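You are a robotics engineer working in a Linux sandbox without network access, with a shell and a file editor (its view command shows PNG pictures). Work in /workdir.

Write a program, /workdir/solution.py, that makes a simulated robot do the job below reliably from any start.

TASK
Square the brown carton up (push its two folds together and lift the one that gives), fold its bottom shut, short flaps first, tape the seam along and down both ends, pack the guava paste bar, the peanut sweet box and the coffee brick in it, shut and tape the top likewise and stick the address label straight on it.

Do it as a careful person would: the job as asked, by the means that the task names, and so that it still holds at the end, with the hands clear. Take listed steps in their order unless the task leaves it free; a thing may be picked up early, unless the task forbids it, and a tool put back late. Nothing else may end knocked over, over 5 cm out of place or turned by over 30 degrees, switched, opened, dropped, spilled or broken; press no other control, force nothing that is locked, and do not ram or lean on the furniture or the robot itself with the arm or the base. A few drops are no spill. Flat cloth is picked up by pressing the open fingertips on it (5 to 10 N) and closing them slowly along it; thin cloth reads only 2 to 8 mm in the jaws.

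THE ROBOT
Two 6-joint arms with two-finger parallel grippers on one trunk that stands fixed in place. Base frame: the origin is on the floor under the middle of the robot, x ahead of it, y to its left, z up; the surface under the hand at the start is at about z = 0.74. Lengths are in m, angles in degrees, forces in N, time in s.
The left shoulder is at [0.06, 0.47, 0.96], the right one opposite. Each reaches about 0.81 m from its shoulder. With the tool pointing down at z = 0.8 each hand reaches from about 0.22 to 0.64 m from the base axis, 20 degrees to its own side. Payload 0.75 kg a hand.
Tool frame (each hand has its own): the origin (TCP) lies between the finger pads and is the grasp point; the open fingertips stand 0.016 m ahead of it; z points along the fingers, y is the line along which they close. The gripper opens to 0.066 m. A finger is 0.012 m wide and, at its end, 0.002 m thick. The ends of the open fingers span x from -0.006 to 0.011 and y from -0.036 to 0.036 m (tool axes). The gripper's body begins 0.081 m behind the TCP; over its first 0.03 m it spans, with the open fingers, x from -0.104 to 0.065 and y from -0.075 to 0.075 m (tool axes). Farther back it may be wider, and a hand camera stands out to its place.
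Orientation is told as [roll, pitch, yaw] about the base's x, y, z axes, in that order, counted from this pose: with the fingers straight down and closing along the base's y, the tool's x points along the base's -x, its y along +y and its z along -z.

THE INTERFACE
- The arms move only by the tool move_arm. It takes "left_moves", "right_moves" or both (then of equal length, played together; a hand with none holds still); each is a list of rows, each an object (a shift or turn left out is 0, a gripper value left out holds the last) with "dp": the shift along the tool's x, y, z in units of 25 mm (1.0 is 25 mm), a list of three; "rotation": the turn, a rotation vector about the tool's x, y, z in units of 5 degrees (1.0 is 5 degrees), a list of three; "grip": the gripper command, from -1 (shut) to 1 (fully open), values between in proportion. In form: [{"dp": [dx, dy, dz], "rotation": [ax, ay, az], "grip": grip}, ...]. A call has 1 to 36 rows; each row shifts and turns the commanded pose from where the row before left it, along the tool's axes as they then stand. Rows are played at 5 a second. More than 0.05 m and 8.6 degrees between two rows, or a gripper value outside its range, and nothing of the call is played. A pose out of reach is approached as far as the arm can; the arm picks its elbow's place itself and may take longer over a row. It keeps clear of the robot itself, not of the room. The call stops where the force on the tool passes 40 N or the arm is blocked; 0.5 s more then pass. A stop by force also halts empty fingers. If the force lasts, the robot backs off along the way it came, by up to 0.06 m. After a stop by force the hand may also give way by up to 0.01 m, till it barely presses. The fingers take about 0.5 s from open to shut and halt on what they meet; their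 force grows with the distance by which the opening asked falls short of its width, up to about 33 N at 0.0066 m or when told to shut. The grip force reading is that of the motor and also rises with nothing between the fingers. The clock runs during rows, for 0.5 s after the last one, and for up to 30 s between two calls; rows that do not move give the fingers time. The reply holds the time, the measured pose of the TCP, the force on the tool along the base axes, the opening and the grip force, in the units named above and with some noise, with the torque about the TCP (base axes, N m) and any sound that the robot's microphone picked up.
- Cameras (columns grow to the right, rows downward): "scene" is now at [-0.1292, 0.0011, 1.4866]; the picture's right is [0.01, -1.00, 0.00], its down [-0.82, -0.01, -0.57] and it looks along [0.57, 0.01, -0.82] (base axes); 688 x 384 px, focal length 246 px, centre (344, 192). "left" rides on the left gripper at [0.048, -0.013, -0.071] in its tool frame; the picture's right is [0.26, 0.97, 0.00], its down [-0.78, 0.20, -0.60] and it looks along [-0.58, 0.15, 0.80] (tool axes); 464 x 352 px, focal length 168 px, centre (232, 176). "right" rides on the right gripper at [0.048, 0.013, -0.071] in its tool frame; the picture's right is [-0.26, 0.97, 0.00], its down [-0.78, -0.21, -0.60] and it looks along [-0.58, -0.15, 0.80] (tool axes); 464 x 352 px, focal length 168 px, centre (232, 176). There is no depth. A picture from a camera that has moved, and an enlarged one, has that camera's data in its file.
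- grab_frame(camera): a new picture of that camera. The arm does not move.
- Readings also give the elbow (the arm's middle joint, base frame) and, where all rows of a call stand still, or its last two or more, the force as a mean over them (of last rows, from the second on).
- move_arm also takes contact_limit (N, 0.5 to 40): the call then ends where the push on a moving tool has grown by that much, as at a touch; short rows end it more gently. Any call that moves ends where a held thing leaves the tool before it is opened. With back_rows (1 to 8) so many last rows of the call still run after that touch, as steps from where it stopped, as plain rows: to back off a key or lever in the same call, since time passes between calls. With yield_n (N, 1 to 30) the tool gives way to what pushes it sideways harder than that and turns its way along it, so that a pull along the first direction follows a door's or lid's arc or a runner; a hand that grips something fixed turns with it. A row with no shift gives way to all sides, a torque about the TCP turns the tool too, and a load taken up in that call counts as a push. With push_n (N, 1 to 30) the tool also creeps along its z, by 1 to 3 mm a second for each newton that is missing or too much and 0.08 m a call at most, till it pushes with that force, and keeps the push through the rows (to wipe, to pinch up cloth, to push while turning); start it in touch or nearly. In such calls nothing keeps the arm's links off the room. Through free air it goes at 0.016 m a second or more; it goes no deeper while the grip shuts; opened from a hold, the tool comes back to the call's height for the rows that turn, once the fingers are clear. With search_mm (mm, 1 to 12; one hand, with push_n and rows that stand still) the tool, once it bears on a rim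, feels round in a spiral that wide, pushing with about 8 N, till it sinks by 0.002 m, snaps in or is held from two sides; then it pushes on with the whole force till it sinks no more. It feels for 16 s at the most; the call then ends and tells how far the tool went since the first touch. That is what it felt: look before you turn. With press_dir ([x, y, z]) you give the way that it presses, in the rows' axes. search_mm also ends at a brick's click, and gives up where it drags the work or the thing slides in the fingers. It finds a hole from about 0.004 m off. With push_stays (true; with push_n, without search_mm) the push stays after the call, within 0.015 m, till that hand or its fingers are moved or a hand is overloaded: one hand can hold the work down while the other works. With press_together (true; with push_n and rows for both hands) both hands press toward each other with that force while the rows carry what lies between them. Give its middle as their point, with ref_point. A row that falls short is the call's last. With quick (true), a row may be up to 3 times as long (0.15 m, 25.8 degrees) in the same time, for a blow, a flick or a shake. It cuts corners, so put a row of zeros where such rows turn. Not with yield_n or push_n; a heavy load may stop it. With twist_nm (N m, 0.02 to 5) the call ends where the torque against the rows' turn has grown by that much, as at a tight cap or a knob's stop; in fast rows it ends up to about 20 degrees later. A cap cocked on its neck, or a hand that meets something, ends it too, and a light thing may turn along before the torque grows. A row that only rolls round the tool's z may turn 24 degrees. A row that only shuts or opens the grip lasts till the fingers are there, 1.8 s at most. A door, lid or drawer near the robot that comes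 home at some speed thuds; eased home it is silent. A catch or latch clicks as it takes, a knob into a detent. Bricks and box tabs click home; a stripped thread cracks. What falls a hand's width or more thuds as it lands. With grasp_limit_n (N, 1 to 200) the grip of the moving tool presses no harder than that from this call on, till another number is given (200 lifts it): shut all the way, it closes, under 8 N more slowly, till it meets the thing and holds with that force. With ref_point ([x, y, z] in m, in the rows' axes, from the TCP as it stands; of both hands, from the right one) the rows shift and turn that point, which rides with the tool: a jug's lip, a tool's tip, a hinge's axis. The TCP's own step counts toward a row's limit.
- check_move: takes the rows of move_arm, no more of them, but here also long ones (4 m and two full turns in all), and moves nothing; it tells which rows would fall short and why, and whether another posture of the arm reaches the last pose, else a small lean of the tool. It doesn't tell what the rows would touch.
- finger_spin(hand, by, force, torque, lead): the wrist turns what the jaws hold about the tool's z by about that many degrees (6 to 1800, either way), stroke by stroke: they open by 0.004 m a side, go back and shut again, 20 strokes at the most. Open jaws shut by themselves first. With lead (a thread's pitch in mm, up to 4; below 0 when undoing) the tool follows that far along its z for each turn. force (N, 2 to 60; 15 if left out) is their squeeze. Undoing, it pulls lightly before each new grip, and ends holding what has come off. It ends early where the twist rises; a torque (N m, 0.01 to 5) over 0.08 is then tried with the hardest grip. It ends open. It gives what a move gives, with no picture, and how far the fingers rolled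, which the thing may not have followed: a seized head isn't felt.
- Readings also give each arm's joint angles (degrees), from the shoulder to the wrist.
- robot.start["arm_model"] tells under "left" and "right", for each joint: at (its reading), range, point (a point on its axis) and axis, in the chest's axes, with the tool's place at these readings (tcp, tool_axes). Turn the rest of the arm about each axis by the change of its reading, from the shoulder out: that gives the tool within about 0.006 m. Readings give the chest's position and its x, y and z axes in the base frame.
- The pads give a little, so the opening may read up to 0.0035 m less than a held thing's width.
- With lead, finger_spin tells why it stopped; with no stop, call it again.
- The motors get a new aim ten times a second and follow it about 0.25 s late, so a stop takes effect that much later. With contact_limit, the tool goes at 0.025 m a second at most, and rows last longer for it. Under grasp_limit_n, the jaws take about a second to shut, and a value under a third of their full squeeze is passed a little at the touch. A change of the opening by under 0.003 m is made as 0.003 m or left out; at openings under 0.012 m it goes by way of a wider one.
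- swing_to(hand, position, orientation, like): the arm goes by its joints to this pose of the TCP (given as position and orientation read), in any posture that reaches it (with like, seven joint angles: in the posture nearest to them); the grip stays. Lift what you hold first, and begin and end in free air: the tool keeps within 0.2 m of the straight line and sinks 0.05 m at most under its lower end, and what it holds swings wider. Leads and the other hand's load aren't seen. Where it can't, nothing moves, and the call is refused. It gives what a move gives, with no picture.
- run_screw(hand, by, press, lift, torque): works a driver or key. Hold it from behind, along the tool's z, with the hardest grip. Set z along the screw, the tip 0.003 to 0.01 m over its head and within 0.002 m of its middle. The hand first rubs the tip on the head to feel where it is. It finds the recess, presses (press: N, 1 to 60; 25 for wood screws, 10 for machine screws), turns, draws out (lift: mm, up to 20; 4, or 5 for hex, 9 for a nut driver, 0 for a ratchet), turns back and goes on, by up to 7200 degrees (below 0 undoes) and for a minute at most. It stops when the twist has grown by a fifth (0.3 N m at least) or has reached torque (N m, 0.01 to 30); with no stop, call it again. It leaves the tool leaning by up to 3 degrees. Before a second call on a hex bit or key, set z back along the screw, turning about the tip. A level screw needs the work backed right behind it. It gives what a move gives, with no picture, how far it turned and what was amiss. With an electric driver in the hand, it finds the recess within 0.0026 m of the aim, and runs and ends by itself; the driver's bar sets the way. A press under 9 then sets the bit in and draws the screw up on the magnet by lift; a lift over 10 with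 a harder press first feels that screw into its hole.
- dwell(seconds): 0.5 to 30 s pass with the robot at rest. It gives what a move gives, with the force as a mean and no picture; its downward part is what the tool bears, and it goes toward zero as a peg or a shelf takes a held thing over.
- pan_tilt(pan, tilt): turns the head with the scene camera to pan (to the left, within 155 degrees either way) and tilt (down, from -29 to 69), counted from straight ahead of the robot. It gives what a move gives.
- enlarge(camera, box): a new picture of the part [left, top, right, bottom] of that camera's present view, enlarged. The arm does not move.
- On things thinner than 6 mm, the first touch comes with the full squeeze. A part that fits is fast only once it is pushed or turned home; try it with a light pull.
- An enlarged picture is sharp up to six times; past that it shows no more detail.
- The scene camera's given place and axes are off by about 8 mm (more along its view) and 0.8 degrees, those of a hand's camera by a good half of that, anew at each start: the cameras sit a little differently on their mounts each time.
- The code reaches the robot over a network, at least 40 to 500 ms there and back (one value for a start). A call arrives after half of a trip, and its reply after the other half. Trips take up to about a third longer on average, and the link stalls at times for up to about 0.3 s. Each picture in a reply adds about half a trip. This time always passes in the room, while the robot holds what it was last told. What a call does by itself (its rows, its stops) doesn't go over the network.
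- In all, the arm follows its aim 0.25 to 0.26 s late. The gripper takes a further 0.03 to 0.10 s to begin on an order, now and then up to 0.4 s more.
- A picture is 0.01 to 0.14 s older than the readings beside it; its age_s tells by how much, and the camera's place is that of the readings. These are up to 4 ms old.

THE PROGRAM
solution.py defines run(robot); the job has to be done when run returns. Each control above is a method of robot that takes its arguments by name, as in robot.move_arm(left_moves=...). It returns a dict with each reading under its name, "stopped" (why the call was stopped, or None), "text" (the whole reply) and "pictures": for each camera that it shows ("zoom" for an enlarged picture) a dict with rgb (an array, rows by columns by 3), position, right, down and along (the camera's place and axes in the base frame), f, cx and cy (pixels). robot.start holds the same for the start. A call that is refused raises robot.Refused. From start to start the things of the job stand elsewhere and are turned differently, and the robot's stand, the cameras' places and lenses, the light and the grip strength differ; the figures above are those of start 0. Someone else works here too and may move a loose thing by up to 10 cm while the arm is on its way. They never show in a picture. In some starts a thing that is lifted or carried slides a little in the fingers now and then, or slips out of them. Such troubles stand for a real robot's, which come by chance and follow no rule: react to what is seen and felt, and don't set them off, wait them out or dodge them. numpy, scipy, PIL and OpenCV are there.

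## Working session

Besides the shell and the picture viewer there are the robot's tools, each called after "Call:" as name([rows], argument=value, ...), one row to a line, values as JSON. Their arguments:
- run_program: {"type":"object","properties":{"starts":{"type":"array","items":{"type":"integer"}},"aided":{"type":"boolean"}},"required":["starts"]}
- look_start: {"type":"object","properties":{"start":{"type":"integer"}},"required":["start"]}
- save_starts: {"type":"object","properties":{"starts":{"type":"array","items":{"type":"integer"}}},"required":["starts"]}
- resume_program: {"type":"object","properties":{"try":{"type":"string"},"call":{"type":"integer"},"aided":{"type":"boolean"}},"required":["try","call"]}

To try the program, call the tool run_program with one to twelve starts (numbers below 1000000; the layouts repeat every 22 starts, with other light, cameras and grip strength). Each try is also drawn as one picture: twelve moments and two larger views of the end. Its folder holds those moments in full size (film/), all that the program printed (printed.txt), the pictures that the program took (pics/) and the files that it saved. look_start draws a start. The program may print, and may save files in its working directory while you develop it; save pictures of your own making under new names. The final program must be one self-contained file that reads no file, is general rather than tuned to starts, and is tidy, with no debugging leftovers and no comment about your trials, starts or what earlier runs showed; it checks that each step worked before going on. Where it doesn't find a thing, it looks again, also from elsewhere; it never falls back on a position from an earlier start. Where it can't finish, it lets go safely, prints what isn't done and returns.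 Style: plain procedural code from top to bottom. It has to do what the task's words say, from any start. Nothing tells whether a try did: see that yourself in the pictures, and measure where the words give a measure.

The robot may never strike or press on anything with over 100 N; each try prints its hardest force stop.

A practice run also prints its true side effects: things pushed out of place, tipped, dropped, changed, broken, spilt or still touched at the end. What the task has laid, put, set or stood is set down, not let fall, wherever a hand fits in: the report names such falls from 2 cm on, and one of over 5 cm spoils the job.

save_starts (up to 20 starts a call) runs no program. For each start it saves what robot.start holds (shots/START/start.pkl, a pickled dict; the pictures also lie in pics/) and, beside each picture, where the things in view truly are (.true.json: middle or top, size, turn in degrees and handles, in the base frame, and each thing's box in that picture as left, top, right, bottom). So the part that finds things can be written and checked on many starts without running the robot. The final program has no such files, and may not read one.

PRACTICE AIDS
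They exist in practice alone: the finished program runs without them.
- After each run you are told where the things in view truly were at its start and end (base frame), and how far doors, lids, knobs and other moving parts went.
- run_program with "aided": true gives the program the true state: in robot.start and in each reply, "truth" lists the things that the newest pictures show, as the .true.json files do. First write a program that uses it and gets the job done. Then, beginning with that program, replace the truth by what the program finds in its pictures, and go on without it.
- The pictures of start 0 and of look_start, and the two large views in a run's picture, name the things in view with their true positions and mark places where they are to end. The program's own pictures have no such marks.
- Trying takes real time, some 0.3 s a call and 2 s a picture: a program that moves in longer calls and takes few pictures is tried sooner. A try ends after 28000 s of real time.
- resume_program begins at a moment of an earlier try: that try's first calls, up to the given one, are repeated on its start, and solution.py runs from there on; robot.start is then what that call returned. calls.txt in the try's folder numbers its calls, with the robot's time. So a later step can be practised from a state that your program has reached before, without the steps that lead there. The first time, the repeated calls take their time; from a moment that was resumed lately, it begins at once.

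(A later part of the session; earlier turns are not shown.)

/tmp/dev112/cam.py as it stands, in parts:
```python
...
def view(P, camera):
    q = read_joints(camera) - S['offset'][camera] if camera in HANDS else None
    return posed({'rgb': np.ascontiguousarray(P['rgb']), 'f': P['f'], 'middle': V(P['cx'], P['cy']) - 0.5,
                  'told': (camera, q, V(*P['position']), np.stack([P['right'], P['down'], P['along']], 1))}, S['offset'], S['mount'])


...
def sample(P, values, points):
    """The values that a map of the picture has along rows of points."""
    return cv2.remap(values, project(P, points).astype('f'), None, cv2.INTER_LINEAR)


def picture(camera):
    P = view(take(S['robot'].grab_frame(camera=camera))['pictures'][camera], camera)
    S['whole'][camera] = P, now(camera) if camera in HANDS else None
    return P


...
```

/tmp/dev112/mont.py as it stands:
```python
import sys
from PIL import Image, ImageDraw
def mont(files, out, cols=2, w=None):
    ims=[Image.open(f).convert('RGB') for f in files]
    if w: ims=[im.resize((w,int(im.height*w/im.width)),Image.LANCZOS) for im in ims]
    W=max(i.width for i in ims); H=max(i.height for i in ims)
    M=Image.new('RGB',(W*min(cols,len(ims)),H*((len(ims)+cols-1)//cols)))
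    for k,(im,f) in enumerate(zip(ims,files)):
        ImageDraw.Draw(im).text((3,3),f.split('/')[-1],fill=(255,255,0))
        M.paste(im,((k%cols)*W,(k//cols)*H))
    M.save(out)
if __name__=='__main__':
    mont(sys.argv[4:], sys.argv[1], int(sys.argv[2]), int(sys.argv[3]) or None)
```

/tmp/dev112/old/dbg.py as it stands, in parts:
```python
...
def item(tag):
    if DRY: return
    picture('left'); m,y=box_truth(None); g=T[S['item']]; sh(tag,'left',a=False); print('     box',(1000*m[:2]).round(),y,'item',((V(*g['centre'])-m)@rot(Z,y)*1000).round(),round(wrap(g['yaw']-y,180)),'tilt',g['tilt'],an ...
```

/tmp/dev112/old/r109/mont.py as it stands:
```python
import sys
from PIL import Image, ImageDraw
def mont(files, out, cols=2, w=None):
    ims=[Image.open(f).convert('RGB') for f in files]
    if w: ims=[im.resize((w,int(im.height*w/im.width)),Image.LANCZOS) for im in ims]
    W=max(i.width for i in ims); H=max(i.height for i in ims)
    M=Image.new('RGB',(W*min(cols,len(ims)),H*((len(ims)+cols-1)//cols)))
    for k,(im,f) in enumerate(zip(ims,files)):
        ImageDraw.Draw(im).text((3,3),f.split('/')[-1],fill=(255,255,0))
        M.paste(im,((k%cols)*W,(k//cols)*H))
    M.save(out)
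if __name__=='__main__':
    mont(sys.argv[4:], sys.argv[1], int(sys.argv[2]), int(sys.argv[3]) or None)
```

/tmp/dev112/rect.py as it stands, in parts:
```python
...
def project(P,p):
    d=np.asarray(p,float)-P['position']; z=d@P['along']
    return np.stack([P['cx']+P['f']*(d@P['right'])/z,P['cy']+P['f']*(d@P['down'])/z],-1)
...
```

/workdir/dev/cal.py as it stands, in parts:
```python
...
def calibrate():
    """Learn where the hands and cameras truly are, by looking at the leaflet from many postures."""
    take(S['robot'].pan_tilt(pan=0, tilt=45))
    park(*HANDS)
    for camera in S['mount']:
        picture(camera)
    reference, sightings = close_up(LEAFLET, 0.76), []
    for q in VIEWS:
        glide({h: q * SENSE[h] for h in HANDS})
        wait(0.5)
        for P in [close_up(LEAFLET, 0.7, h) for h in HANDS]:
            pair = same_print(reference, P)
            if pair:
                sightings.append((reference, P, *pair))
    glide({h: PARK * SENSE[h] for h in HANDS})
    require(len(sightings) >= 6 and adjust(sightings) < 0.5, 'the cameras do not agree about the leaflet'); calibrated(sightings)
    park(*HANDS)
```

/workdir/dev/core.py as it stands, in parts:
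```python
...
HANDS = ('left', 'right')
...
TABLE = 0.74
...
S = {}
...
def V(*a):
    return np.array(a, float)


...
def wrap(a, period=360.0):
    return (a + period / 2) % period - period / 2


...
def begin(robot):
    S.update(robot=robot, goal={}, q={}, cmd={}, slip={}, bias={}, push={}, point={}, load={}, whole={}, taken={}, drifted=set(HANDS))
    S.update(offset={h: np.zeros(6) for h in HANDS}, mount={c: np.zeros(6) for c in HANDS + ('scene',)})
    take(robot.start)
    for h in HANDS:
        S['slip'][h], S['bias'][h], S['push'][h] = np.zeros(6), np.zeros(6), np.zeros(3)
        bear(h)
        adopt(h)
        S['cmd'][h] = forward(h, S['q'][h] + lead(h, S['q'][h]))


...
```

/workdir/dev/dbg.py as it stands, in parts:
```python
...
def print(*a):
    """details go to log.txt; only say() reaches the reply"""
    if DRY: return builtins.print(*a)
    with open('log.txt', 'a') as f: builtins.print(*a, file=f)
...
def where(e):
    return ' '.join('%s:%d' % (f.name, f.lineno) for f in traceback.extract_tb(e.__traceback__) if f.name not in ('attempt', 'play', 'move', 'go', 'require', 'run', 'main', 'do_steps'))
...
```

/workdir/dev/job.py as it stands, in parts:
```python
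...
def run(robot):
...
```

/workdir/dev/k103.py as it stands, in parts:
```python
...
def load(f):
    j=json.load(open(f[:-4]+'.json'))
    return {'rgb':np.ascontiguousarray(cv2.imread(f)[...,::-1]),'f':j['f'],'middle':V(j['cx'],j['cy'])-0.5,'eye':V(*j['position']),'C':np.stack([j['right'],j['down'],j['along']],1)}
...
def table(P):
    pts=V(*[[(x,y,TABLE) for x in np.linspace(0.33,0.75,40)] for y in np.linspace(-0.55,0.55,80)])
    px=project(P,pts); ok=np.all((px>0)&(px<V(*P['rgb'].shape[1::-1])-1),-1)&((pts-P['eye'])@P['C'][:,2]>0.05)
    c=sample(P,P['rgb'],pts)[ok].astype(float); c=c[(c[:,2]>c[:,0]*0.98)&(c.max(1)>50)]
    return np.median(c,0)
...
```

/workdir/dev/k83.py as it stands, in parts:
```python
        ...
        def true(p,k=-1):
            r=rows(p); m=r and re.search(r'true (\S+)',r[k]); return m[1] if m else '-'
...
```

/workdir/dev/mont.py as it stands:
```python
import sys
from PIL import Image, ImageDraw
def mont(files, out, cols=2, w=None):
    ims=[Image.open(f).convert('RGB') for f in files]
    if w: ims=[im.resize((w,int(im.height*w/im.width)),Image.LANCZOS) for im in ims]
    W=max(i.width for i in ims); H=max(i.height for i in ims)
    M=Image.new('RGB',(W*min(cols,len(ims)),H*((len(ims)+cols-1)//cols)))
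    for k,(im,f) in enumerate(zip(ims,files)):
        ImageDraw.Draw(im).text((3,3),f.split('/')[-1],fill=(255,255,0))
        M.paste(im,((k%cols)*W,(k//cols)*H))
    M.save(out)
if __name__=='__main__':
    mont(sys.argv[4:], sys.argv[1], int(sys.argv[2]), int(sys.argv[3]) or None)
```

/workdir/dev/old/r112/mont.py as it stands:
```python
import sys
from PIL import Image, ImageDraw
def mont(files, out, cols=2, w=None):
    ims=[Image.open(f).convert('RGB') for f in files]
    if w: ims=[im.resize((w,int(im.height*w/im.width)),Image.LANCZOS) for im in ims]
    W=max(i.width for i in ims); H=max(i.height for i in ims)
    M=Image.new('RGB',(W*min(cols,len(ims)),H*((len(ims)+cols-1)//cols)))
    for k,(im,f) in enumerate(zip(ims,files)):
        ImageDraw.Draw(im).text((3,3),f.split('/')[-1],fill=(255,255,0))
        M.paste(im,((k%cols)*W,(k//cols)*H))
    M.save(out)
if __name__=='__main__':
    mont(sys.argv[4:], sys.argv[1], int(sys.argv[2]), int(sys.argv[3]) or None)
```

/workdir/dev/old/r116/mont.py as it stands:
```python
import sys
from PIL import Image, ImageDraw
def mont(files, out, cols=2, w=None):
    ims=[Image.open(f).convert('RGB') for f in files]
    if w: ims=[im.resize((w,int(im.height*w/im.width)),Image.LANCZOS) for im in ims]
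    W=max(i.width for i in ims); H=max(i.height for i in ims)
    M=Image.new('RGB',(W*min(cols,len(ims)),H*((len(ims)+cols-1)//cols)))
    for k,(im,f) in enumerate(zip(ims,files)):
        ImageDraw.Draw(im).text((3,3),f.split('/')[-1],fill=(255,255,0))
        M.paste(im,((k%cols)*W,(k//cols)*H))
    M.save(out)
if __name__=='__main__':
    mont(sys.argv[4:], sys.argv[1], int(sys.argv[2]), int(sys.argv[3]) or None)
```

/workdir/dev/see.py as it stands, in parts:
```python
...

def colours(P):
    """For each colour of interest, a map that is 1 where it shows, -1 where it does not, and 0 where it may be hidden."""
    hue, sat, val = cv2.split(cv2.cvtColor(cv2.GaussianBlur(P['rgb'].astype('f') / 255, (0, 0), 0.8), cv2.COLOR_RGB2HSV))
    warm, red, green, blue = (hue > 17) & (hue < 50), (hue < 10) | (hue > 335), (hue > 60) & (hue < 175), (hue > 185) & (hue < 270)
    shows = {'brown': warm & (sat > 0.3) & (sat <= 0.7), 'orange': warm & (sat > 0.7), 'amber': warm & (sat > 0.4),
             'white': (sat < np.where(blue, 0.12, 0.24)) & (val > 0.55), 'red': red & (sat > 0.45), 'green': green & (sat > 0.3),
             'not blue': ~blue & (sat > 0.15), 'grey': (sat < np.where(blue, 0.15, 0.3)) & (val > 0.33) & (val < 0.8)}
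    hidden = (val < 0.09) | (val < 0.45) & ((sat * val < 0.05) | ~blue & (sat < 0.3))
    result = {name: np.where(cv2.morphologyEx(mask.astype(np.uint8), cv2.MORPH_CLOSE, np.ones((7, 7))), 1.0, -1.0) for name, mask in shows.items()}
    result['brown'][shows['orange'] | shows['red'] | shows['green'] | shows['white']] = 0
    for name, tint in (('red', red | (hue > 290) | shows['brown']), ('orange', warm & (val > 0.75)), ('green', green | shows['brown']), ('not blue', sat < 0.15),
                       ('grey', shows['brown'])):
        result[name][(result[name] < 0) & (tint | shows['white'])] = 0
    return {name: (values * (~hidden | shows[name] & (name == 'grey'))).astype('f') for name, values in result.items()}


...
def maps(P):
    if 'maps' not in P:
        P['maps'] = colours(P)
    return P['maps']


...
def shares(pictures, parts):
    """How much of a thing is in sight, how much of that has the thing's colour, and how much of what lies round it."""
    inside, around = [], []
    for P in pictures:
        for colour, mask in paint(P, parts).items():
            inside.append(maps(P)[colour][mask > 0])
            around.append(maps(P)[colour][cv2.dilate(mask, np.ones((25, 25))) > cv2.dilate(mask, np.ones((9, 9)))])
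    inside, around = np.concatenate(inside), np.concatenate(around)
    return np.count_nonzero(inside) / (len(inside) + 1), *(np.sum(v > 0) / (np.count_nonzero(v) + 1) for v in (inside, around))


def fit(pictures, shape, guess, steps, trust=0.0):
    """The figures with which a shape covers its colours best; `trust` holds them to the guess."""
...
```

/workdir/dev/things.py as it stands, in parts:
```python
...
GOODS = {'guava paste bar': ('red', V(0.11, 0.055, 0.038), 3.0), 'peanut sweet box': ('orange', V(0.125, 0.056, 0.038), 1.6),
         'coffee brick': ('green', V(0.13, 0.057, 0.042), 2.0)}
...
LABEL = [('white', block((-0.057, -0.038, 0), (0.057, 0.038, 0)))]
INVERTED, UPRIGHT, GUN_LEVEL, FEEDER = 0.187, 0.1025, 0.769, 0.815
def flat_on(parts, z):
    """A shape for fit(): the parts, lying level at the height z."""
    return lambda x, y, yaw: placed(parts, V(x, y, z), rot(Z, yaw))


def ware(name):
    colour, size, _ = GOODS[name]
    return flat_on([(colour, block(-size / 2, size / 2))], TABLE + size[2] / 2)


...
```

View /tmp/m.png

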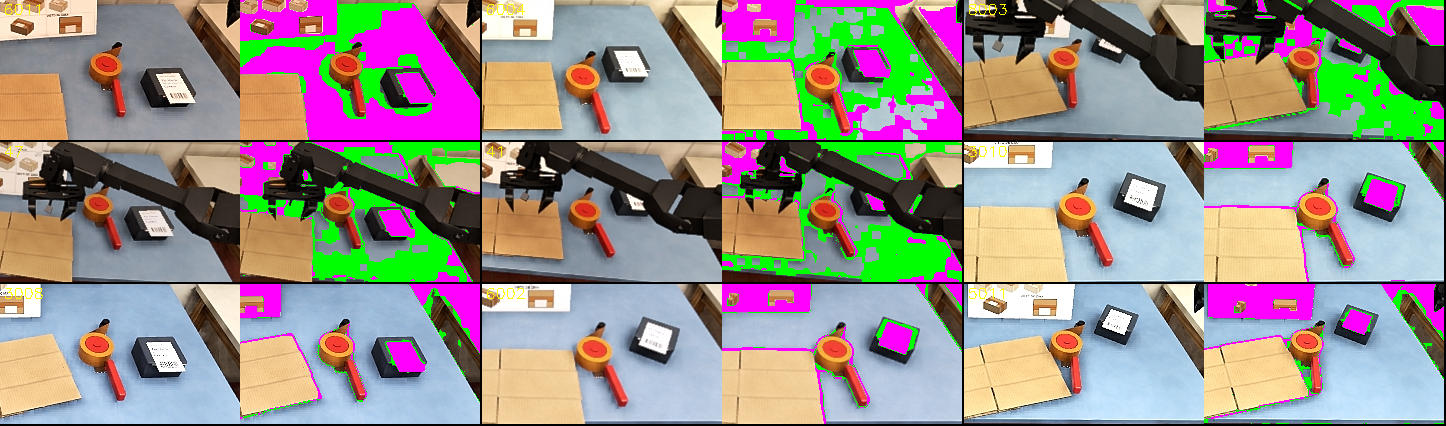

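```bash
cd /workdir/dev; cat > k106.py <<'E'
"""index recorded scene zooms that are centred on a thing whose true place is known from the layout"""
exec(open('k103.py').read().split("if __name__")[0])
def truth(s):
    T={}
    for d in glob.glob('../shots/*/pics'):
        if int(d.split('/')[2])%22==s%22:
            for c in ('scene','left','right'): T.update({t['name']:t for t in json.load(open(d+'/000_%s.true.json'%c))['things']})
    return T
def meta(f):
    j=json.load(open(f)); return {'f':j['f'],'middle':V(j['cx'],j['cy'])-0.5,'eye':V(*j['position']),'C':np.stack([j['right'],j['down'],j['along']],1)}
SH={**{n:(ware(n),0.4) for n in GOODS},'red tape gun':(lying_gun,0.7),'address label':(flat_on(LABEL,FEEDER),0.5)}
if __name__=='__main__':
    out={}; TT={k:truth(k) for k in range(22)}
    for d in sorted(glob.glob('../runs/1[3-7]?_start*/pics'),key=lambda d:len(os.listdir(d))):
        s=int(d.split('start')[1].split('/')[0]); T=TT[s%22]; got={}
        wholes=[f for f in sorted(glob.glob(d+'/*_scene.json')) if abs(json.load(open(f))['along'][2]+0.707)<0.03]
        if len(wholes)<2: continue
        last=None
        for f in sorted(glob.glob(d+'/*_zoom.json')+wholes):
            if f in wholes: last=f; continue
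            P=meta(f)
            if P['eye'][2]<1.45: continue
            for n,(shape,span) in SH.items():
                t=T[n]; x=V(*t['centre'][:2],wrap(t['yaw']+90,180) if 'label' in n else t['yaw']); c=shape(*x)[-1][1].mean(0)
                w=688*np.linalg.norm(c-P['eye'])/P['f']
                if n not in got and abs(w/span-1)<0.12 and np.linalg.norm(project(P,c)-(344,192))<45: got[n]=(f[:-5]+'.png',x,last[:-5]+'.png')
        out[s]={'first':wholes[0][:-5]+'.png','things':got,'dir':d}
    pickle.dump(out,open('/tmp/zooms.pkl','wb')); print(len(out),sum(len(v['things']) for v in out.values()))
    f=out[1014]['things']['address label'][0]; print(f)
E
python3 k106.py; python3 - <<'E'
import pickle,subprocess
o=pickle.load(open('/tmp/zooms.pkl','rb'))
subprocess.run(['python3','/workdir/dev/mont.py','/tmp/m.png','3','520']+[o[s]['things']['address label'][0] for s in (1014,3010,47,6004,6002,4004)],cwd='/workdir/dev')
E
```

```text
107 487
../runs/145_start1014/pics/620_zoom.png
```

View /tmp/m.png

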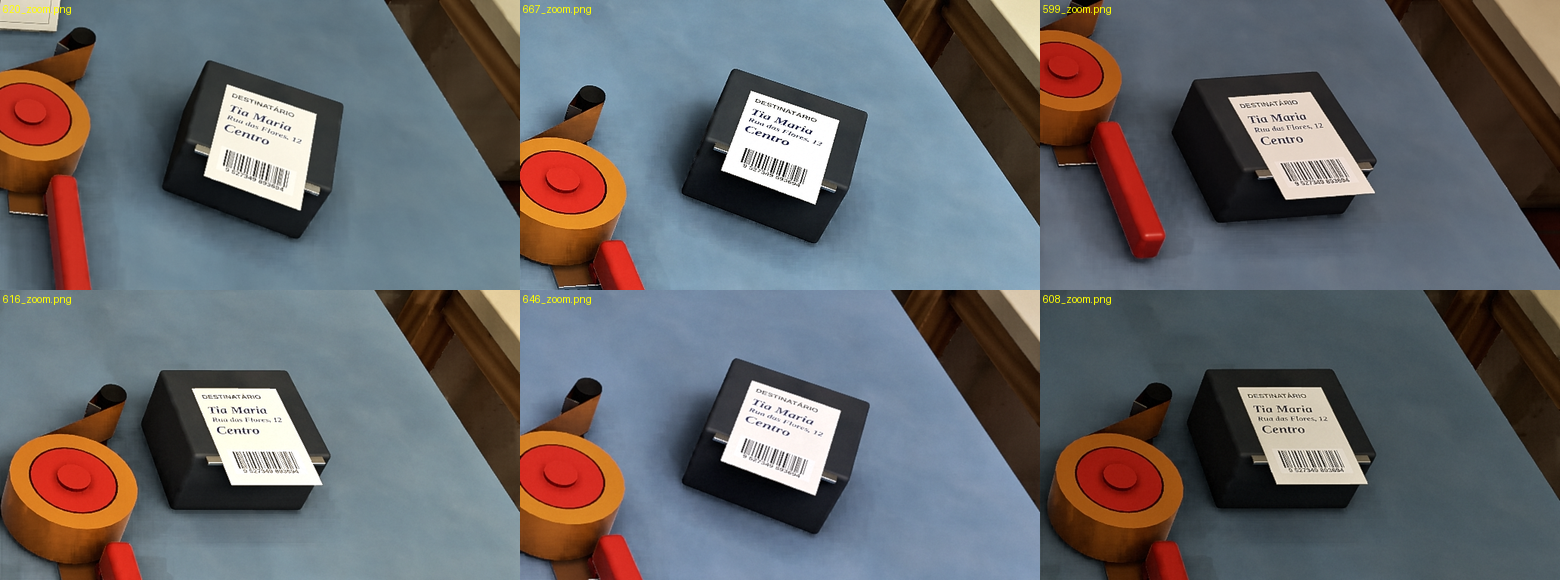

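```bash
cd /workdir/dev; python3 - <<'E'
def sub(f,a,b):
    s=open(f).read(); assert s.count(a)==1,(f,a,s.count(a)); open(f,'w').write(s.replace(a,b))
sub('see.py',"""    hue, sat, val = cv2.split(cv2.cvtColor(cv2.GaussianBlur(P['rgb'].astype('f') / 255, (0, 0), 0.8), cv2.COLOR_RGB2HSV))
""","""    balanced = (P['rgb'] * P['gains'] / 255).astype('f')
    hue, sat, val = cv2.split(cv2.cvtColor(cv2.GaussianBlur(balanced, (0, 0), 0.8), cv2.COLOR_RGB2HSV))
""")
sub('see.py',"np.where(blue, 0.12, 0.24)","np.where(blue, 0.15, 0.24)")
sub('see.py',"""def colours(P):""",'''def balance(P):
    """Gains that take most of the light's tint out of the head's pictures, judged by the blue of the table."""
    top = V(*[[(x, y, TABLE) for x in np.linspace(0.33, 0.75, 40)] for y in np.linspace(-0.55, 0.55, 80)])
    shades = np.log(sample(P, P['rgb'], top).reshape(-1, 3) + 1.0)
    blueness = shades[:, 2] - shades[:, 0]
    tint = np.median(shades[blueness > np.median(blueness)], 0) - np.log((105, 127, 151))
    return np.exp(0.7 * (tint.mean() - tint))


def colours(P):''')
sub('see.py',"""            around.append(maps(P)[colour][cv2.dilate(mask, np.ones((25, 25))) > cv2.dilate(mask, np.ones((9, 9)))])
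    inside, around = np.concatenate(inside), np.concatenate(around)
    return np.count_nonzero(inside) / (len(inside) + 1), *(np.sum(v > 0) / (np.count_nonzero(v) + 1) for v in (inside, around))
""","""            around.append(maps(P)[colour][cv2.dilate(mask, np.ones((25, 25))) > cv2.dilate(mask, np.ones((9, 9)))])
    inside, around = np.concatenate(inside), np.concatenate(around)
    seen = np.count_nonzero(inside)
    return seen / (len(inside) + 1), np.sum(inside > 0) / (seen + 1), np.sum(around > 0) / (len(around) + 1)
""".replace('seen','shown'))
sub('cam.py',"""'f': P['f'], 'middle': V(P['cx'], P['cy']) - 0.5,
""","""'gains': S['gains'].get(camera, 1), 'f': P['f'], 'middle': V(P['cx'], P['cy']) - 0.5,
""")
sub('core.py',"whole={}, taken={}, drifted","whole={}, gains={}, taken={}, drifted")
sub('cal.py',"""    for camera in S['mount']:
        picture(camera)
""","""    for h in HANDS:
        picture(h)
    S['gains']['scene'] = balance(picture('scene')); say('gains', S['gains'])
""")
E
cat > k107.py <<'E'
"""old against new colours on recorded zooms"""
exec(open('k106.py').read().split("if __name__")[0])
import importlib.util
from multiprocessing import Pool
cv2.setNumThreads(1)
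sp=importlib.util.spec_from_file_location('old','/workdir/dev/old/f173/solution.py'); old=importlib.util.module_from_spec(sp); sp.loader.exec_module(old)
O=pickle.load(open('/tmp/zooms.pkl','rb'))
def one(s):
    o=O[s]; g=balance(load(o['first'])); out=[]
    for n,(f,x,_) in o['things'].items():
        shape=SH[n][0]; A=load(f); B={**load(f),'gains':g}
        a=old.fit([A],shape,x,V(0.008,0.008,4)); b=fit([B],shape,x,V(0.008,0.008,4))
        out.append((s,n,old.shares([A],shape(*a)),shares([B],shape(*b)),a-x,b-x,f))
    return g,out
if __name__=='__main__':
    R=Pool(2).map(one,sorted(O)); pickle.dump(R,open('/tmp/r107.pkl','wb'))
    G=np.array([r[0] for r in R]); print('gains',np.percentile(G,(0,50,100),axis=0))
    for n in SH:
        L=[l for r in R for l in r[1] if l[1]==n]; q=(0,2,10,50)
        a,b=(np.array([l[k] for l in L]) for k in (2,3)); d=np.array([(l[5]-l[4])*(1000,1000,1) for l in L])
        print(n,len(L),'col',np.percentile(a[:,1],q),'->',np.percentile(b[:,1],q),'vis',a[:,0].min().round(2),b[:,0].min().round(2),'spilt',np.percentile(b[:,2],(50,98,100)),'shift',np.percentile(np.abs(d),98,axis=0), 'worst',[(L[i][0],a[i,1].round(2).item(),b[i,1].round(2).item()) for i in np.argsort(b[:,1])[:3]])
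E
time python3 k107.py
```

```text
Traceback (most recent call last):
  File "/workdir/dev/k107.py", line 2, in <module>
    exec(open('k106.py').read().split("if __name__")[0])
    ~~~~^^^^^^^^^^^^^^^^^^^^^^^^^^^^^^^^^^^^^^^^^^^^^^^^
  File "<string>", line 2
    exec(open('k103.py').read().split("
                                      ^
SyntaxError: unterminated string literal (detected at line 2)

real	0m0.029s
user	0m0.025s
sys	0m0.004s
```

```bash
cd /workdir/dev; ls; cat see.py
```

```text
all.py
cal.py
cal_start4.pkl
cal_start5.pkl
cam.py
chk.py
core.py
cv1.py
dbg.py
dry.py
e41.py
e42.py
e43.py
e44.py
e45.py
e46.py
e50.py
e51.py
e52.py
e53.py
e_res.py
e_t.py
final.py
flap.py
insp.py
job.py
k100.py
k101.py
k102.py
k103.py
k104.py
k105.py
k106.py
k107.py
k16.py
k18.py
k19.py
k20.py
k21.py
k22.py
k23.py
k24.py
k25.py
k26.py
k27.py
k30.py
k31.py
k32.py
k33.py
k34.py
k35.py
k36.py
k37.py
k38.py
k40.py
k41.py
k42.py
k43.py
k50.py
k51.py
k52.py
k53.py
k54.py
k60.py
k61.py
k62.py
k63.py
k64.py
k65.py
k70.py
k71.py
k72.py
k73.py
k74.py
k80.py
k81.py
k82.py
k83.py
k84.py
k85.py
k86.py
k87.py
k88.py
k89.py
k90.py
k91.py
k92.py
k93.py
k94.py
k95.py
k96.py
k97.py
k98.py
k99.py
label.py
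last.sh
lay.py
layouts.json
lg.sh
look.py
marg.py
mk.sh
mont.py
off.py
old
ov.py
pack.py
rect.py
res.sh
see.py
sq.py
sub.py
tape.py
things.py
tp.py
turn.py
x1.py
x10.py
x11.py
x12.py
x13.py
x14.py
x2.py
x3.py
x4.py
x5.py
x6.py
x7.py
x8.py
x9.py


# ---------------------------------------------------------------- finding things

def balance(P):
    """Gains that take most of the light's tint out of the head's pictures, judged by the blue of the table."""
    top = V(*[[(x, y, TABLE) for x in np.linspace(0.33, 0.75, 40)] for y in np.linspace(-0.55, 0.55, 80)])
    shades = np.log(sample(P, P['rgb'], top).reshape(-1, 3) + 1.0)
    blueness = shades[:, 2] - shades[:, 0]
    tint = np.median(shades[blueness > np.median(blueness)], 0) - np.log((105, 127, 151))
    return np.exp(0.7 * (tint.mean() - tint))


def colours(P):
    """For each colour of interest, a map that is 1 where it shows, -1 where it does not, and 0 where it may be hidden."""
    balanced = (P['rgb'] * P['gains'] / 255).astype('f')
    hue, sat, val = cv2.split(cv2.cvtColor(cv2.GaussianBlur(balanced, (0, 0), 0.8), cv2.COLOR_RGB2HSV))
    warm, red, green, blue = (hue > 17) & (hue < 50), (hue < 10) | (hue > 335), (hue > 60) & (hue < 175), (hue > 185) & (hue < 270)
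    shows = {'brown': warm & (sat > 0.3) & (sat <= 0.7), 'orange': warm & (sat > 0.7), 'amber': warm & (sat > 0.4),
             'white': (sat < np.where(blue, 0.15, 0.24)) & (val > 0.55), 'red': red & (sat > 0.45), 'green': green & (sat > 0.3),
             'not blue': ~blue & (sat > 0.15), 'grey': (sat < np.where(blue, 0.15, 0.3)) & (val > 0.33) & (val < 0.8)}
    hidden = (val < 0.09) | (val < 0.45) & ((sat * val < 0.05) | ~blue & (sat < 0.3))
    result = {name: np.where(cv2.morphologyEx(mask.astype(np.uint8), cv2.MORPH_CLOSE, np.ones((7, 7))), 1.0, -1.0) for name, mask in shows.items()}
    result['brown'][shows['orange'] | shows['red'] | shows['green'] | shows['white']] = 0
    for name, tint in (('red', red | (hue > 290) | shows['brown']), ('orange', warm & (val > 0.75)), ('green', green | shows['brown']), ('not blue', sat < 0.15),
                       ('grey', shows['brown'])):
        result[name][(result[name] < 0) & (tint | shows['white'])] = 0
    return {name: (values * (~hidden | shows[name] & (name == 'grey'))).astype('f') for name, values in result.items()}


def block(low, high):
    return V(*[(x, y, z) for x in (low[0], high[0]) for y in (low[1], high[1]) for z in (low[2], high[2])])


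def drum(x, y, radius, *heights):
    return V(*[V(x, y, z) + radius * along(a) for z in heights for a in range(0, 360, 12)])


def placed(parts, p, R):
    return [(colour, p + points @ R.T) for colour, points in parts]


def paint(P, parts):
    """Where each colour of a thing should show. Its parts are convex, and later ones cover earlier ones."""
    canvas, names = np.zeros(P['rgb'].shape[:2], np.uint8), sorted({colour for colour, _ in parts})
    for colour, points in parts:
        outline = cv2.convexHull(np.clip(16 * project(P, points), -1e5, 1e5).astype(np.int32))
        cv2.fillConvexPoly(canvas, outline, 1 + names.index(colour), shift=4)
    return {colour: cv2.inRange(canvas, 1 + k, 1 + k) for k, colour in enumerate(names)}


def maps(P):
    if 'maps' not in P:
        P['maps'] = colours(P)
    return P['maps']


def support(P, parts):
    """Pixels that bear a thing out, less those that speak against it."""
    return sum(cv2.mean(maps(P)[colour], mask)[0] * cv2.countNonZero(mask) for colour, mask in paint(P, parts).items())


def shares(pictures, parts):
    """How much of a thing is in sight, how much of that has the thing's colour, and how much of what lies round it."""
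    inside, around = [], []
    for P in pictures:
        for colour, mask in paint(P, parts).items():
            inside.append(maps(P)[colour][mask > 0])
            around.append(maps(P)[colour][cv2.dilate(mask, np.ones((25, 25))) > cv2.dilate(mask, np.ones((9, 9)))])
    inside, around = np.concatenate(inside), np.concatenate(around)
    shown = np.count_nonzero(inside)
    return shown / (len(inside) + 1), np.sum(inside > 0) / (shown + 1), np.sum(around > 0) / (len(around) + 1)


def fit(pictures, shape, guess, steps, trust=0.0):
    """The figures with which a shape covers its colours best; `trust` holds them to the guess."""
    def misfit(x):
        return trust * x @ x - sum(support(P, shape(*(guess + x * steps))) for P in pictures)
    x = np.zeros(len(steps))
    for size in (1, -0.4, 0.15):
        simplex = x + size * np.eye(len(x) + 1, len(x), -1)
        x = minimize(misfit, x, method='Nelder-Mead', options={'initial_simplex': simplex, 'xatol': 0.01, 'fatol': 5}).x
    return guess + x * steps


def within(p, region):
    return np.all(region[0] < p[:2]) and np.all(p[:2] < region[1])


def search(P, shape, turns, region):
    """Guesses at a thing in that region of the table, from the patches of its colours: the best for each form that it may have."""
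    patches, guesses = {'grey': np.zeros((0, 2))}, []
    for turn in turns:
        for colour, points in dict(shape(0, 0, *turn)).items():
            if colour not in patches:
                _, _, stats, middles = cv2.connectedComponentsWithStats((maps(P)[colour] > 0).astype(np.uint8))
                patches[colour] = middles[1:][stats[1:, 4] > 40]
            guesses += [V(*p[:2], *turn) for p in land(P, patches[colour], points.mean(0)) - points.mean(0) if within(p, region)]
    best = {}
    for guess in sorted(guesses, key=lambda g: -support(P, shape(*g))):
        best.setdefault(tuple(guess[3:]), guess)
    return best.values()


def framed(P, parts):
    return all(within(project(P, points.mean(0)), (0, P['rgb'].shape[1::-1])) for _, points in parts)
```

```bash
cd /workdir/dev; cat things.py; cat k103.py; cat k106.py; cat k107.py
```

```text
# ---------------------------------------------------------------- the things' shapes

GOODS = {'guava paste bar': ('red', V(0.11, 0.055, 0.038), 3.0), 'peanut sweet box': ('orange', V(0.125, 0.056, 0.038), 1.6),
         'coffee brick': ('green', V(0.13, 0.057, 0.042), 2.0)}
GUN = [('orange', drum(0.0355, 0.011, 0.052, -0.024, 0.024)), ('red', drum(0.0355, 0.011, 0.036, 0.026)),
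       ('red', block((-0.153, -0.0268, -0.014), (-0.025, -0.0078, 0.014)))]
GUN_BACK = [GUN[0], ('red', drum(0.0355, 0.011, 0.036, -0.024)),
            ('grey', np.insert(V((-45, -28), (-45, 26), (68, 25), (148, -47), (141, -57)), 2, -27, axis=1) / 1000),
            ('red', block((-0.153, -0.0268, -0.014), (-0.055, -0.0078, 0.014)))]
BAND = [('amber', np.r_[drum(0.1415, -0.0505, 0.0125, -0.024, 0.024), drum(0.087, 0.015, 0, -0.024, 0.024)])]
LABEL = [('white', block((-0.057, -0.038, 0), (0.057, 0.038, 0)))]
INVERTED, UPRIGHT, GUN_LEVEL, FEEDER = 0.187, 0.1025, 0.769, 0.815


def flat_on(parts, z):
    """A shape for fit(): the parts, lying level at the height z."""
    return lambda x, y, yaw: placed(parts, V(x, y, z), rot(Z, yaw))


def ware(name):
    colour, size, _ = GOODS[name]
    return flat_on([(colour, block(-size / 2, size / 2))], TABLE + size[2] / 2)


def gun_rest(x, y, yaw, roll=0):
    """The origin and axes of the tape gun, lying on its plate or rolled from there by quarter turns."""
    quarters = round(roll / 90) % 4
    rise, pitch = ((0, 0), (0.016, 7), (0, 0), (0.02, 22))[quarters]
    return V(x, y, GUN_LEVEL + rise), rot(Z, yaw) @ rot(Y, -pitch) @ rot(X, 90 * quarters)


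def lying_gun(*x):
    p, R = gun_rest(*x)
    return placed(GUN if R[:, 2] @ (HEAD - p) > 0 else GUN_BACK, p, R)


def tube(x, y, yaw, angle=2):
    """The carton lying on its front wall, whose middle is at x, y, with the side walls raised by the angle."""
    up = 0.17 * rot(X, -max(angle, 2)) @ -Y
    ring = [V(0, e, z) + k * up for e in (-0.1225, 0.1225) for k in (0, 1) for z in (0.001, 0.007)]
    return placed([('brown', V(*[p + u * X for p in ring for u in (-0.135, 0.135)]))], V(x, y, TABLE), rot(Z, yaw))


def carton(rim, short, near, far):
    """The standing carton, with its short flaps and its near and far long flap bent in by these angles."""
    parts = []
    for s, long in ((-1, near), (1, far)):
        parts.append(block((-0.082, -0.002, 0), (0.082, 0.002, 0.085)) @ rot(X, s * short).T + V(0, s * 0.1215, rim - 0.003))
        parts.append(block((-0.002, -0.118, 0), (0.002, 0.118, 0.085)) @ rot(Y, -s * long).T + V(s * 0.0865, 0, rim))
    parts.append(block((-0.0885, -0.1235, 0), (0.0885, 0.1235, rim)))
    return flat_on([('brown', points) for points in parts], TABLE)


def confirm(shape, guess, span, camera='scene', trust=0.0):
    """The figures of a thing that should be near the guess, from an enlarged picture; None if it isn't there."""
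    colour, points = shape(*guess)[-1]
    P = close_up(points.mean(0), span, camera)
    x = fit([P], shape, guess, V(0.008, 0.008, 4, 8)[:len(guess)], trust)
    visible, coloured, spilt = shares([P], shape(*x)); seen(P, shape, guess, x, camera, visible, coloured, spilt, trust)
    least = {'brown': 0.86 if trust else 0.92, 'not blue': 0.9}.get(colour, 0.77)
    return x if visible > 0.4 and coloured > least and (spilt < 0.4 or colour != 'brown') else None


def find(what, shape, turns, side, span, region=None):
    """Look for a thing on the table: with the head, and with the hands from several places if the head fails or has misled them."""
    spots = [(x, s * y) for x, y in ((0.36, 0.35), (0.46, 0.45), (0.34, 0.2), (0.3, 0.55)) for s in ([side] if side else (1, -1))]
    region = region or ((0.26, 0 if side > 0 else -0.65), (0.85, 0 if side < 0 else 0.65))
    for spot in spots + [None] if S.pop('misled', False) else [None, None] + spots:
        camera = 'scene'
        if spot:
            camera = HANDS[spot[1] < 0]
            swing(camera, (V(*spot, 1.08), DOWN))
            wait(0.5)
        P = picture(camera)
        if side and 'carton' in S:  # shaded card would pass for orange
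            maps(P)['orange'][cv2.dilate(paint(P, standing(*S['carton']))['brown'], np.ones((13, 13))) > 0] = 0
        for guess in search(P, shape, [np.atleast_1d(turn) for turn in turns], region):
            x = confirm(shape, guess, span, camera)
            x = x if x is None else confirm(shape, x, span, camera)
            if x is not None and within(x, region) and framed(P, shape(*x)):
                return x
        withdraw()
    raise Trouble('the %s is nowhere to be seen' % what)


def find_ware(name):
    return find(name, ware(name), range(0, 180, 15), 1, 0.4)


def find_gun():
    """The place and turn of the tape gun, and its roll, which is 0 if it lies right way up."""
    turns = [(yaw, roll) for yaw in range(-180, 180, 10) for roll in range(0, 360, 90)]
    x = find('tape gun', lying_gun, turns, -1, 0.7, ((0.3, -0.58), (0.82, 0.12)))
    return x[:3], round(x[3] / 90) % 4 * 90


def standing(x, y, yaw, shut=0):
    """The standing carton, as far as it has been folded, or with its long flaps as far in as `shut`."""
    return carton(S['rim'], S['short'], max(S['near'], shut), max(S['far'], shut))(x, y, yaw)


def carton_place():
    return V(*S['carton'][:2], TABLE), S['carton'][2]


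def find_carton():
    """The middle and turn of the standing carton."""
    x = confirm(standing, S['carton'], 0.8)
    if x is None:
        x = find('carton', standing, [(S['carton'][2] + turn, shut) for turn in range(-45, 46, 15) for shut in (0, 52, 90)], 0, 0.8)
        if x[3] > 35:
            S['near'] = S['far'] = max(S['far'], min(x[3], 90))
    S['carton'] = x[:3]
    return carton_place()


def stays(shape, x, span, camera='scene', trust=40):
    """Make sure, with the hands close to a thing, that it has not been moved. Returns where it is seen."""
    again = confirm(shape, x, span, camera, trust)
    if again is None and camera in HANDS:
        again = confirm(lambda *y: [('not blue', points) for _, points in shape(*y)], x, span, camera, trust)
    if again is None or np.linalg.norm((again - x)[:2]) > 0.015 or abs(again[2] - x[2]) > 6:
        S['misled'] = camera in HANDS
        raise Trouble('something was moved while the hand was on its way')
    return again


def carton_stays():
    stays(standing, S['carton'], 0.8, trust=400)
import json,glob,os,sys,pickle
import numpy as np, cv2
for f in ('core','cam','see','cal','things'): exec(open(f'/workdir/dev/{f}.py').read())
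np.set_printoptions(precision=2,suppress=True,linewidth=200)
def load(f):
    j=json.load(open(f[:-4]+'.json'))
    return {'rgb':np.ascontiguousarray(cv2.imread(f)[...,::-1]),'f':j['f'],'middle':V(j['cx'],j['cy'])-0.5,'eye':V(*j['position']),'C':np.stack([j['right'],j['down'],j['along']],1)}
def starts():
    d={}
    for f in sorted(glob.glob('../runs/1[3-7]?_start*/pics/000_scene.png')):
        s=int(f.split('start')[1].split('/')[0])
        if os.path.exists(f.replace('scene','left')): d.setdefault(s,os.path.dirname(f))
    for f in glob.glob('../shots/*/pics'): d[int(f.split('/')[2])]=f
    return d
def hsv(c): return cv2.cvtColor(np.float32(c)[None,None]/255,cv2.COLOR_RGB2HSV)[0,0]
def table(P):
    pts=V(*[[(x,y,TABLE) for x in np.linspace(0.33,0.75,40)] for y in np.linspace(-0.55,0.55,80)])
    px=project(P,pts); ok=np.all((px>0)&(px<V(*P['rgb'].shape[1::-1])-1),-1)&((pts-P['eye'])@P['C'][:,2]>0.05)
    c=sample(P,P['rgb'],pts)[ok].astype(float); c=c[(c[:,2]>c[:,0]*0.98)&(c.max(1)>50)]
    return np.median(c,0)
if __name__=='__main__':
    rows=[]
    for s,d in sorted(starts().items()):
        rows.append((s,*[table(load(d+'/000_%s.png'%c)) for c in ('scene','left','right')]))
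    print(len(rows))
    for k,c in enumerate(('scene','left','right')):
        H=np.array([hsv(r[k+1]) for r in rows]); o=np.argsort(H[:,1])
        print(c,'hue',np.percentile(H[:,0],(0,5,50,95,100)),'sat',np.percentile(H[:,1],(0,2,5,25,50,75,95,100)),'val',np.percentile(H[:,2],(0,5,50,95,100)))
        print('   low sat',[(rows[i][0],round(float(H[i,1]),2)) for i in o[:9]],'high',[(rows[i][0],round(float(H[i,1]),2)) for i in o[-4:]], 'dark',[rows[i][0] for i in np.argsort(H[:,2])[:4]], 'bright',[rows[i][0] for i in np.argsort(H[:,2])[-4:]])
"""index recorded scene zooms that are centred on a thing whose true place is known from the layout"""
exec(open('k103.py').read().split("if __name__")[0])
def truth(s):
    T={}
    for d in glob.glob('../shots/*/pics'):
        if int(d.split('/')[2])%22==s%22:
            for c in ('scene','left','right'): T.update({t['name']:t for t in json.load(open(d+'/000_%s.true.json'%c))['things']})
    return T
def meta(f):
    j=json.load(open(f)); return {'f':j['f'],'middle':V(j['cx'],j['cy'])-0.5,'eye':V(*j['position']),'C':np.stack([j['right'],j['down'],j['along']],1)}
SH={**{n:(ware(n),0.4) for n in GOODS},'red tape gun':(lying_gun,0.7),'address label':(flat_on(LABEL,FEEDER),0.5)}
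if __name__=='__main__':
    out={}; TT={k:truth(k) for k in range(22)}
    for d in sorted(glob.glob('../runs/1[3-7]?_start*/pics'),key=lambda d:len(os.listdir(d))):
        s=int(d.split('start')[1].split('/')[0]); T=TT[s%22]; got={}
        wholes=[f for f in sorted(glob.glob(d+'/*_scene.json')) if abs(json.load(open(f))['along'][2]+0.707)<0.03]
        if len(wholes)<2: continue
        last=None
        for f in sorted(glob.glob(d+'/*_zoom.json')+wholes):
            if f in wholes: last=f; continue
            P=meta(f)
            if P['eye'][2]<1.45: continue
            for n,(shape,span) in SH.items():
                t=T[n]; x=V(*t['centre'][:2],wrap(t['yaw']+90,180) if 'label' in n else t['yaw']); c=shape(*x)[-1][1].mean(0)
                w=688*np.linalg.norm(c-P['eye'])/P['f']
                if n not in got and abs(w/span-1)<0.12 and np.linalg.norm(project(P,c)-(344,192))<45: got[n]=(f[:-5]+'.png',x,last[:-5]+'.png')
        out[s]={'first':wholes[0][:-5]+'.png','things':got,'dir':d}
    pickle.dump(out,open('/tmp/zooms.pkl','wb')); print(len(out),sum(len(v['things']) for v in out.values()))
    f=out[1014]['things']['address label'][0]; print(f)
"""old against new colours on recorded zooms"""
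exec(open('k106.py').read().split("if __name__")[0])
import importlib.util
from multiprocessing import Pool
cv2.setNumThreads(1)
sp=importlib.util.spec_from_file_location('old','/workdir/dev/old/f173/solution.py'); old=importlib.util.module_from_spec(sp); sp.loader.exec_module(old)
O=pickle.load(open('/tmp/zooms.pkl','rb'))
def one(s):
    o=O[s]; g=balance(load(o['first'])); out=[]
    for n,(f,x,_) in o['things'].items():
        shape=SH[n][0]; A=load(f); B={**load(f),'gains':g}
        a=old.fit([A],shape,x,V(0.008,0.008,4)); b=fit([B],shape,x,V(0.008,0.008,4))
        out.append((s,n,old.shares([A],shape(*a)),shares([B],shape(*b)),a-x,b-x,f))
    return g,out
if __name__=='__main__':
    R=Pool(2).map(one,sorted(O)); pickle.dump(R,open('/tmp/r107.pkl','wb'))
    G=np.array([r[0] for r in R]); print('gains',np.percentile(G,(0,50,100),axis=0))
    for n in SH:
        L=[l for r in R for l in r[1] if l[1]==n]; q=(0,2,10,50)
        a,b=(np.array([l[k] for l in L]) for k in (2,3)); d=np.array([(l[5]-l[4])*(1000,1000,1) for l in L])
        print(n,len(L),'col',np.percentile(a[:,1],q),'->',np.percentile(b[:,1],q),'vis',a[:,0].min().round(2),b[:,0].min().round(2),'spilt',np.percentile(b[:,2],(50,98,100)),'shift',np.percentile(np.abs(d),98,axis=0), 'worst',[(L[i][0],a[i,1].round(2).item(),b[i,1].round(2).item()) for i in np.argsort(b[:,1])[:3]])
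```

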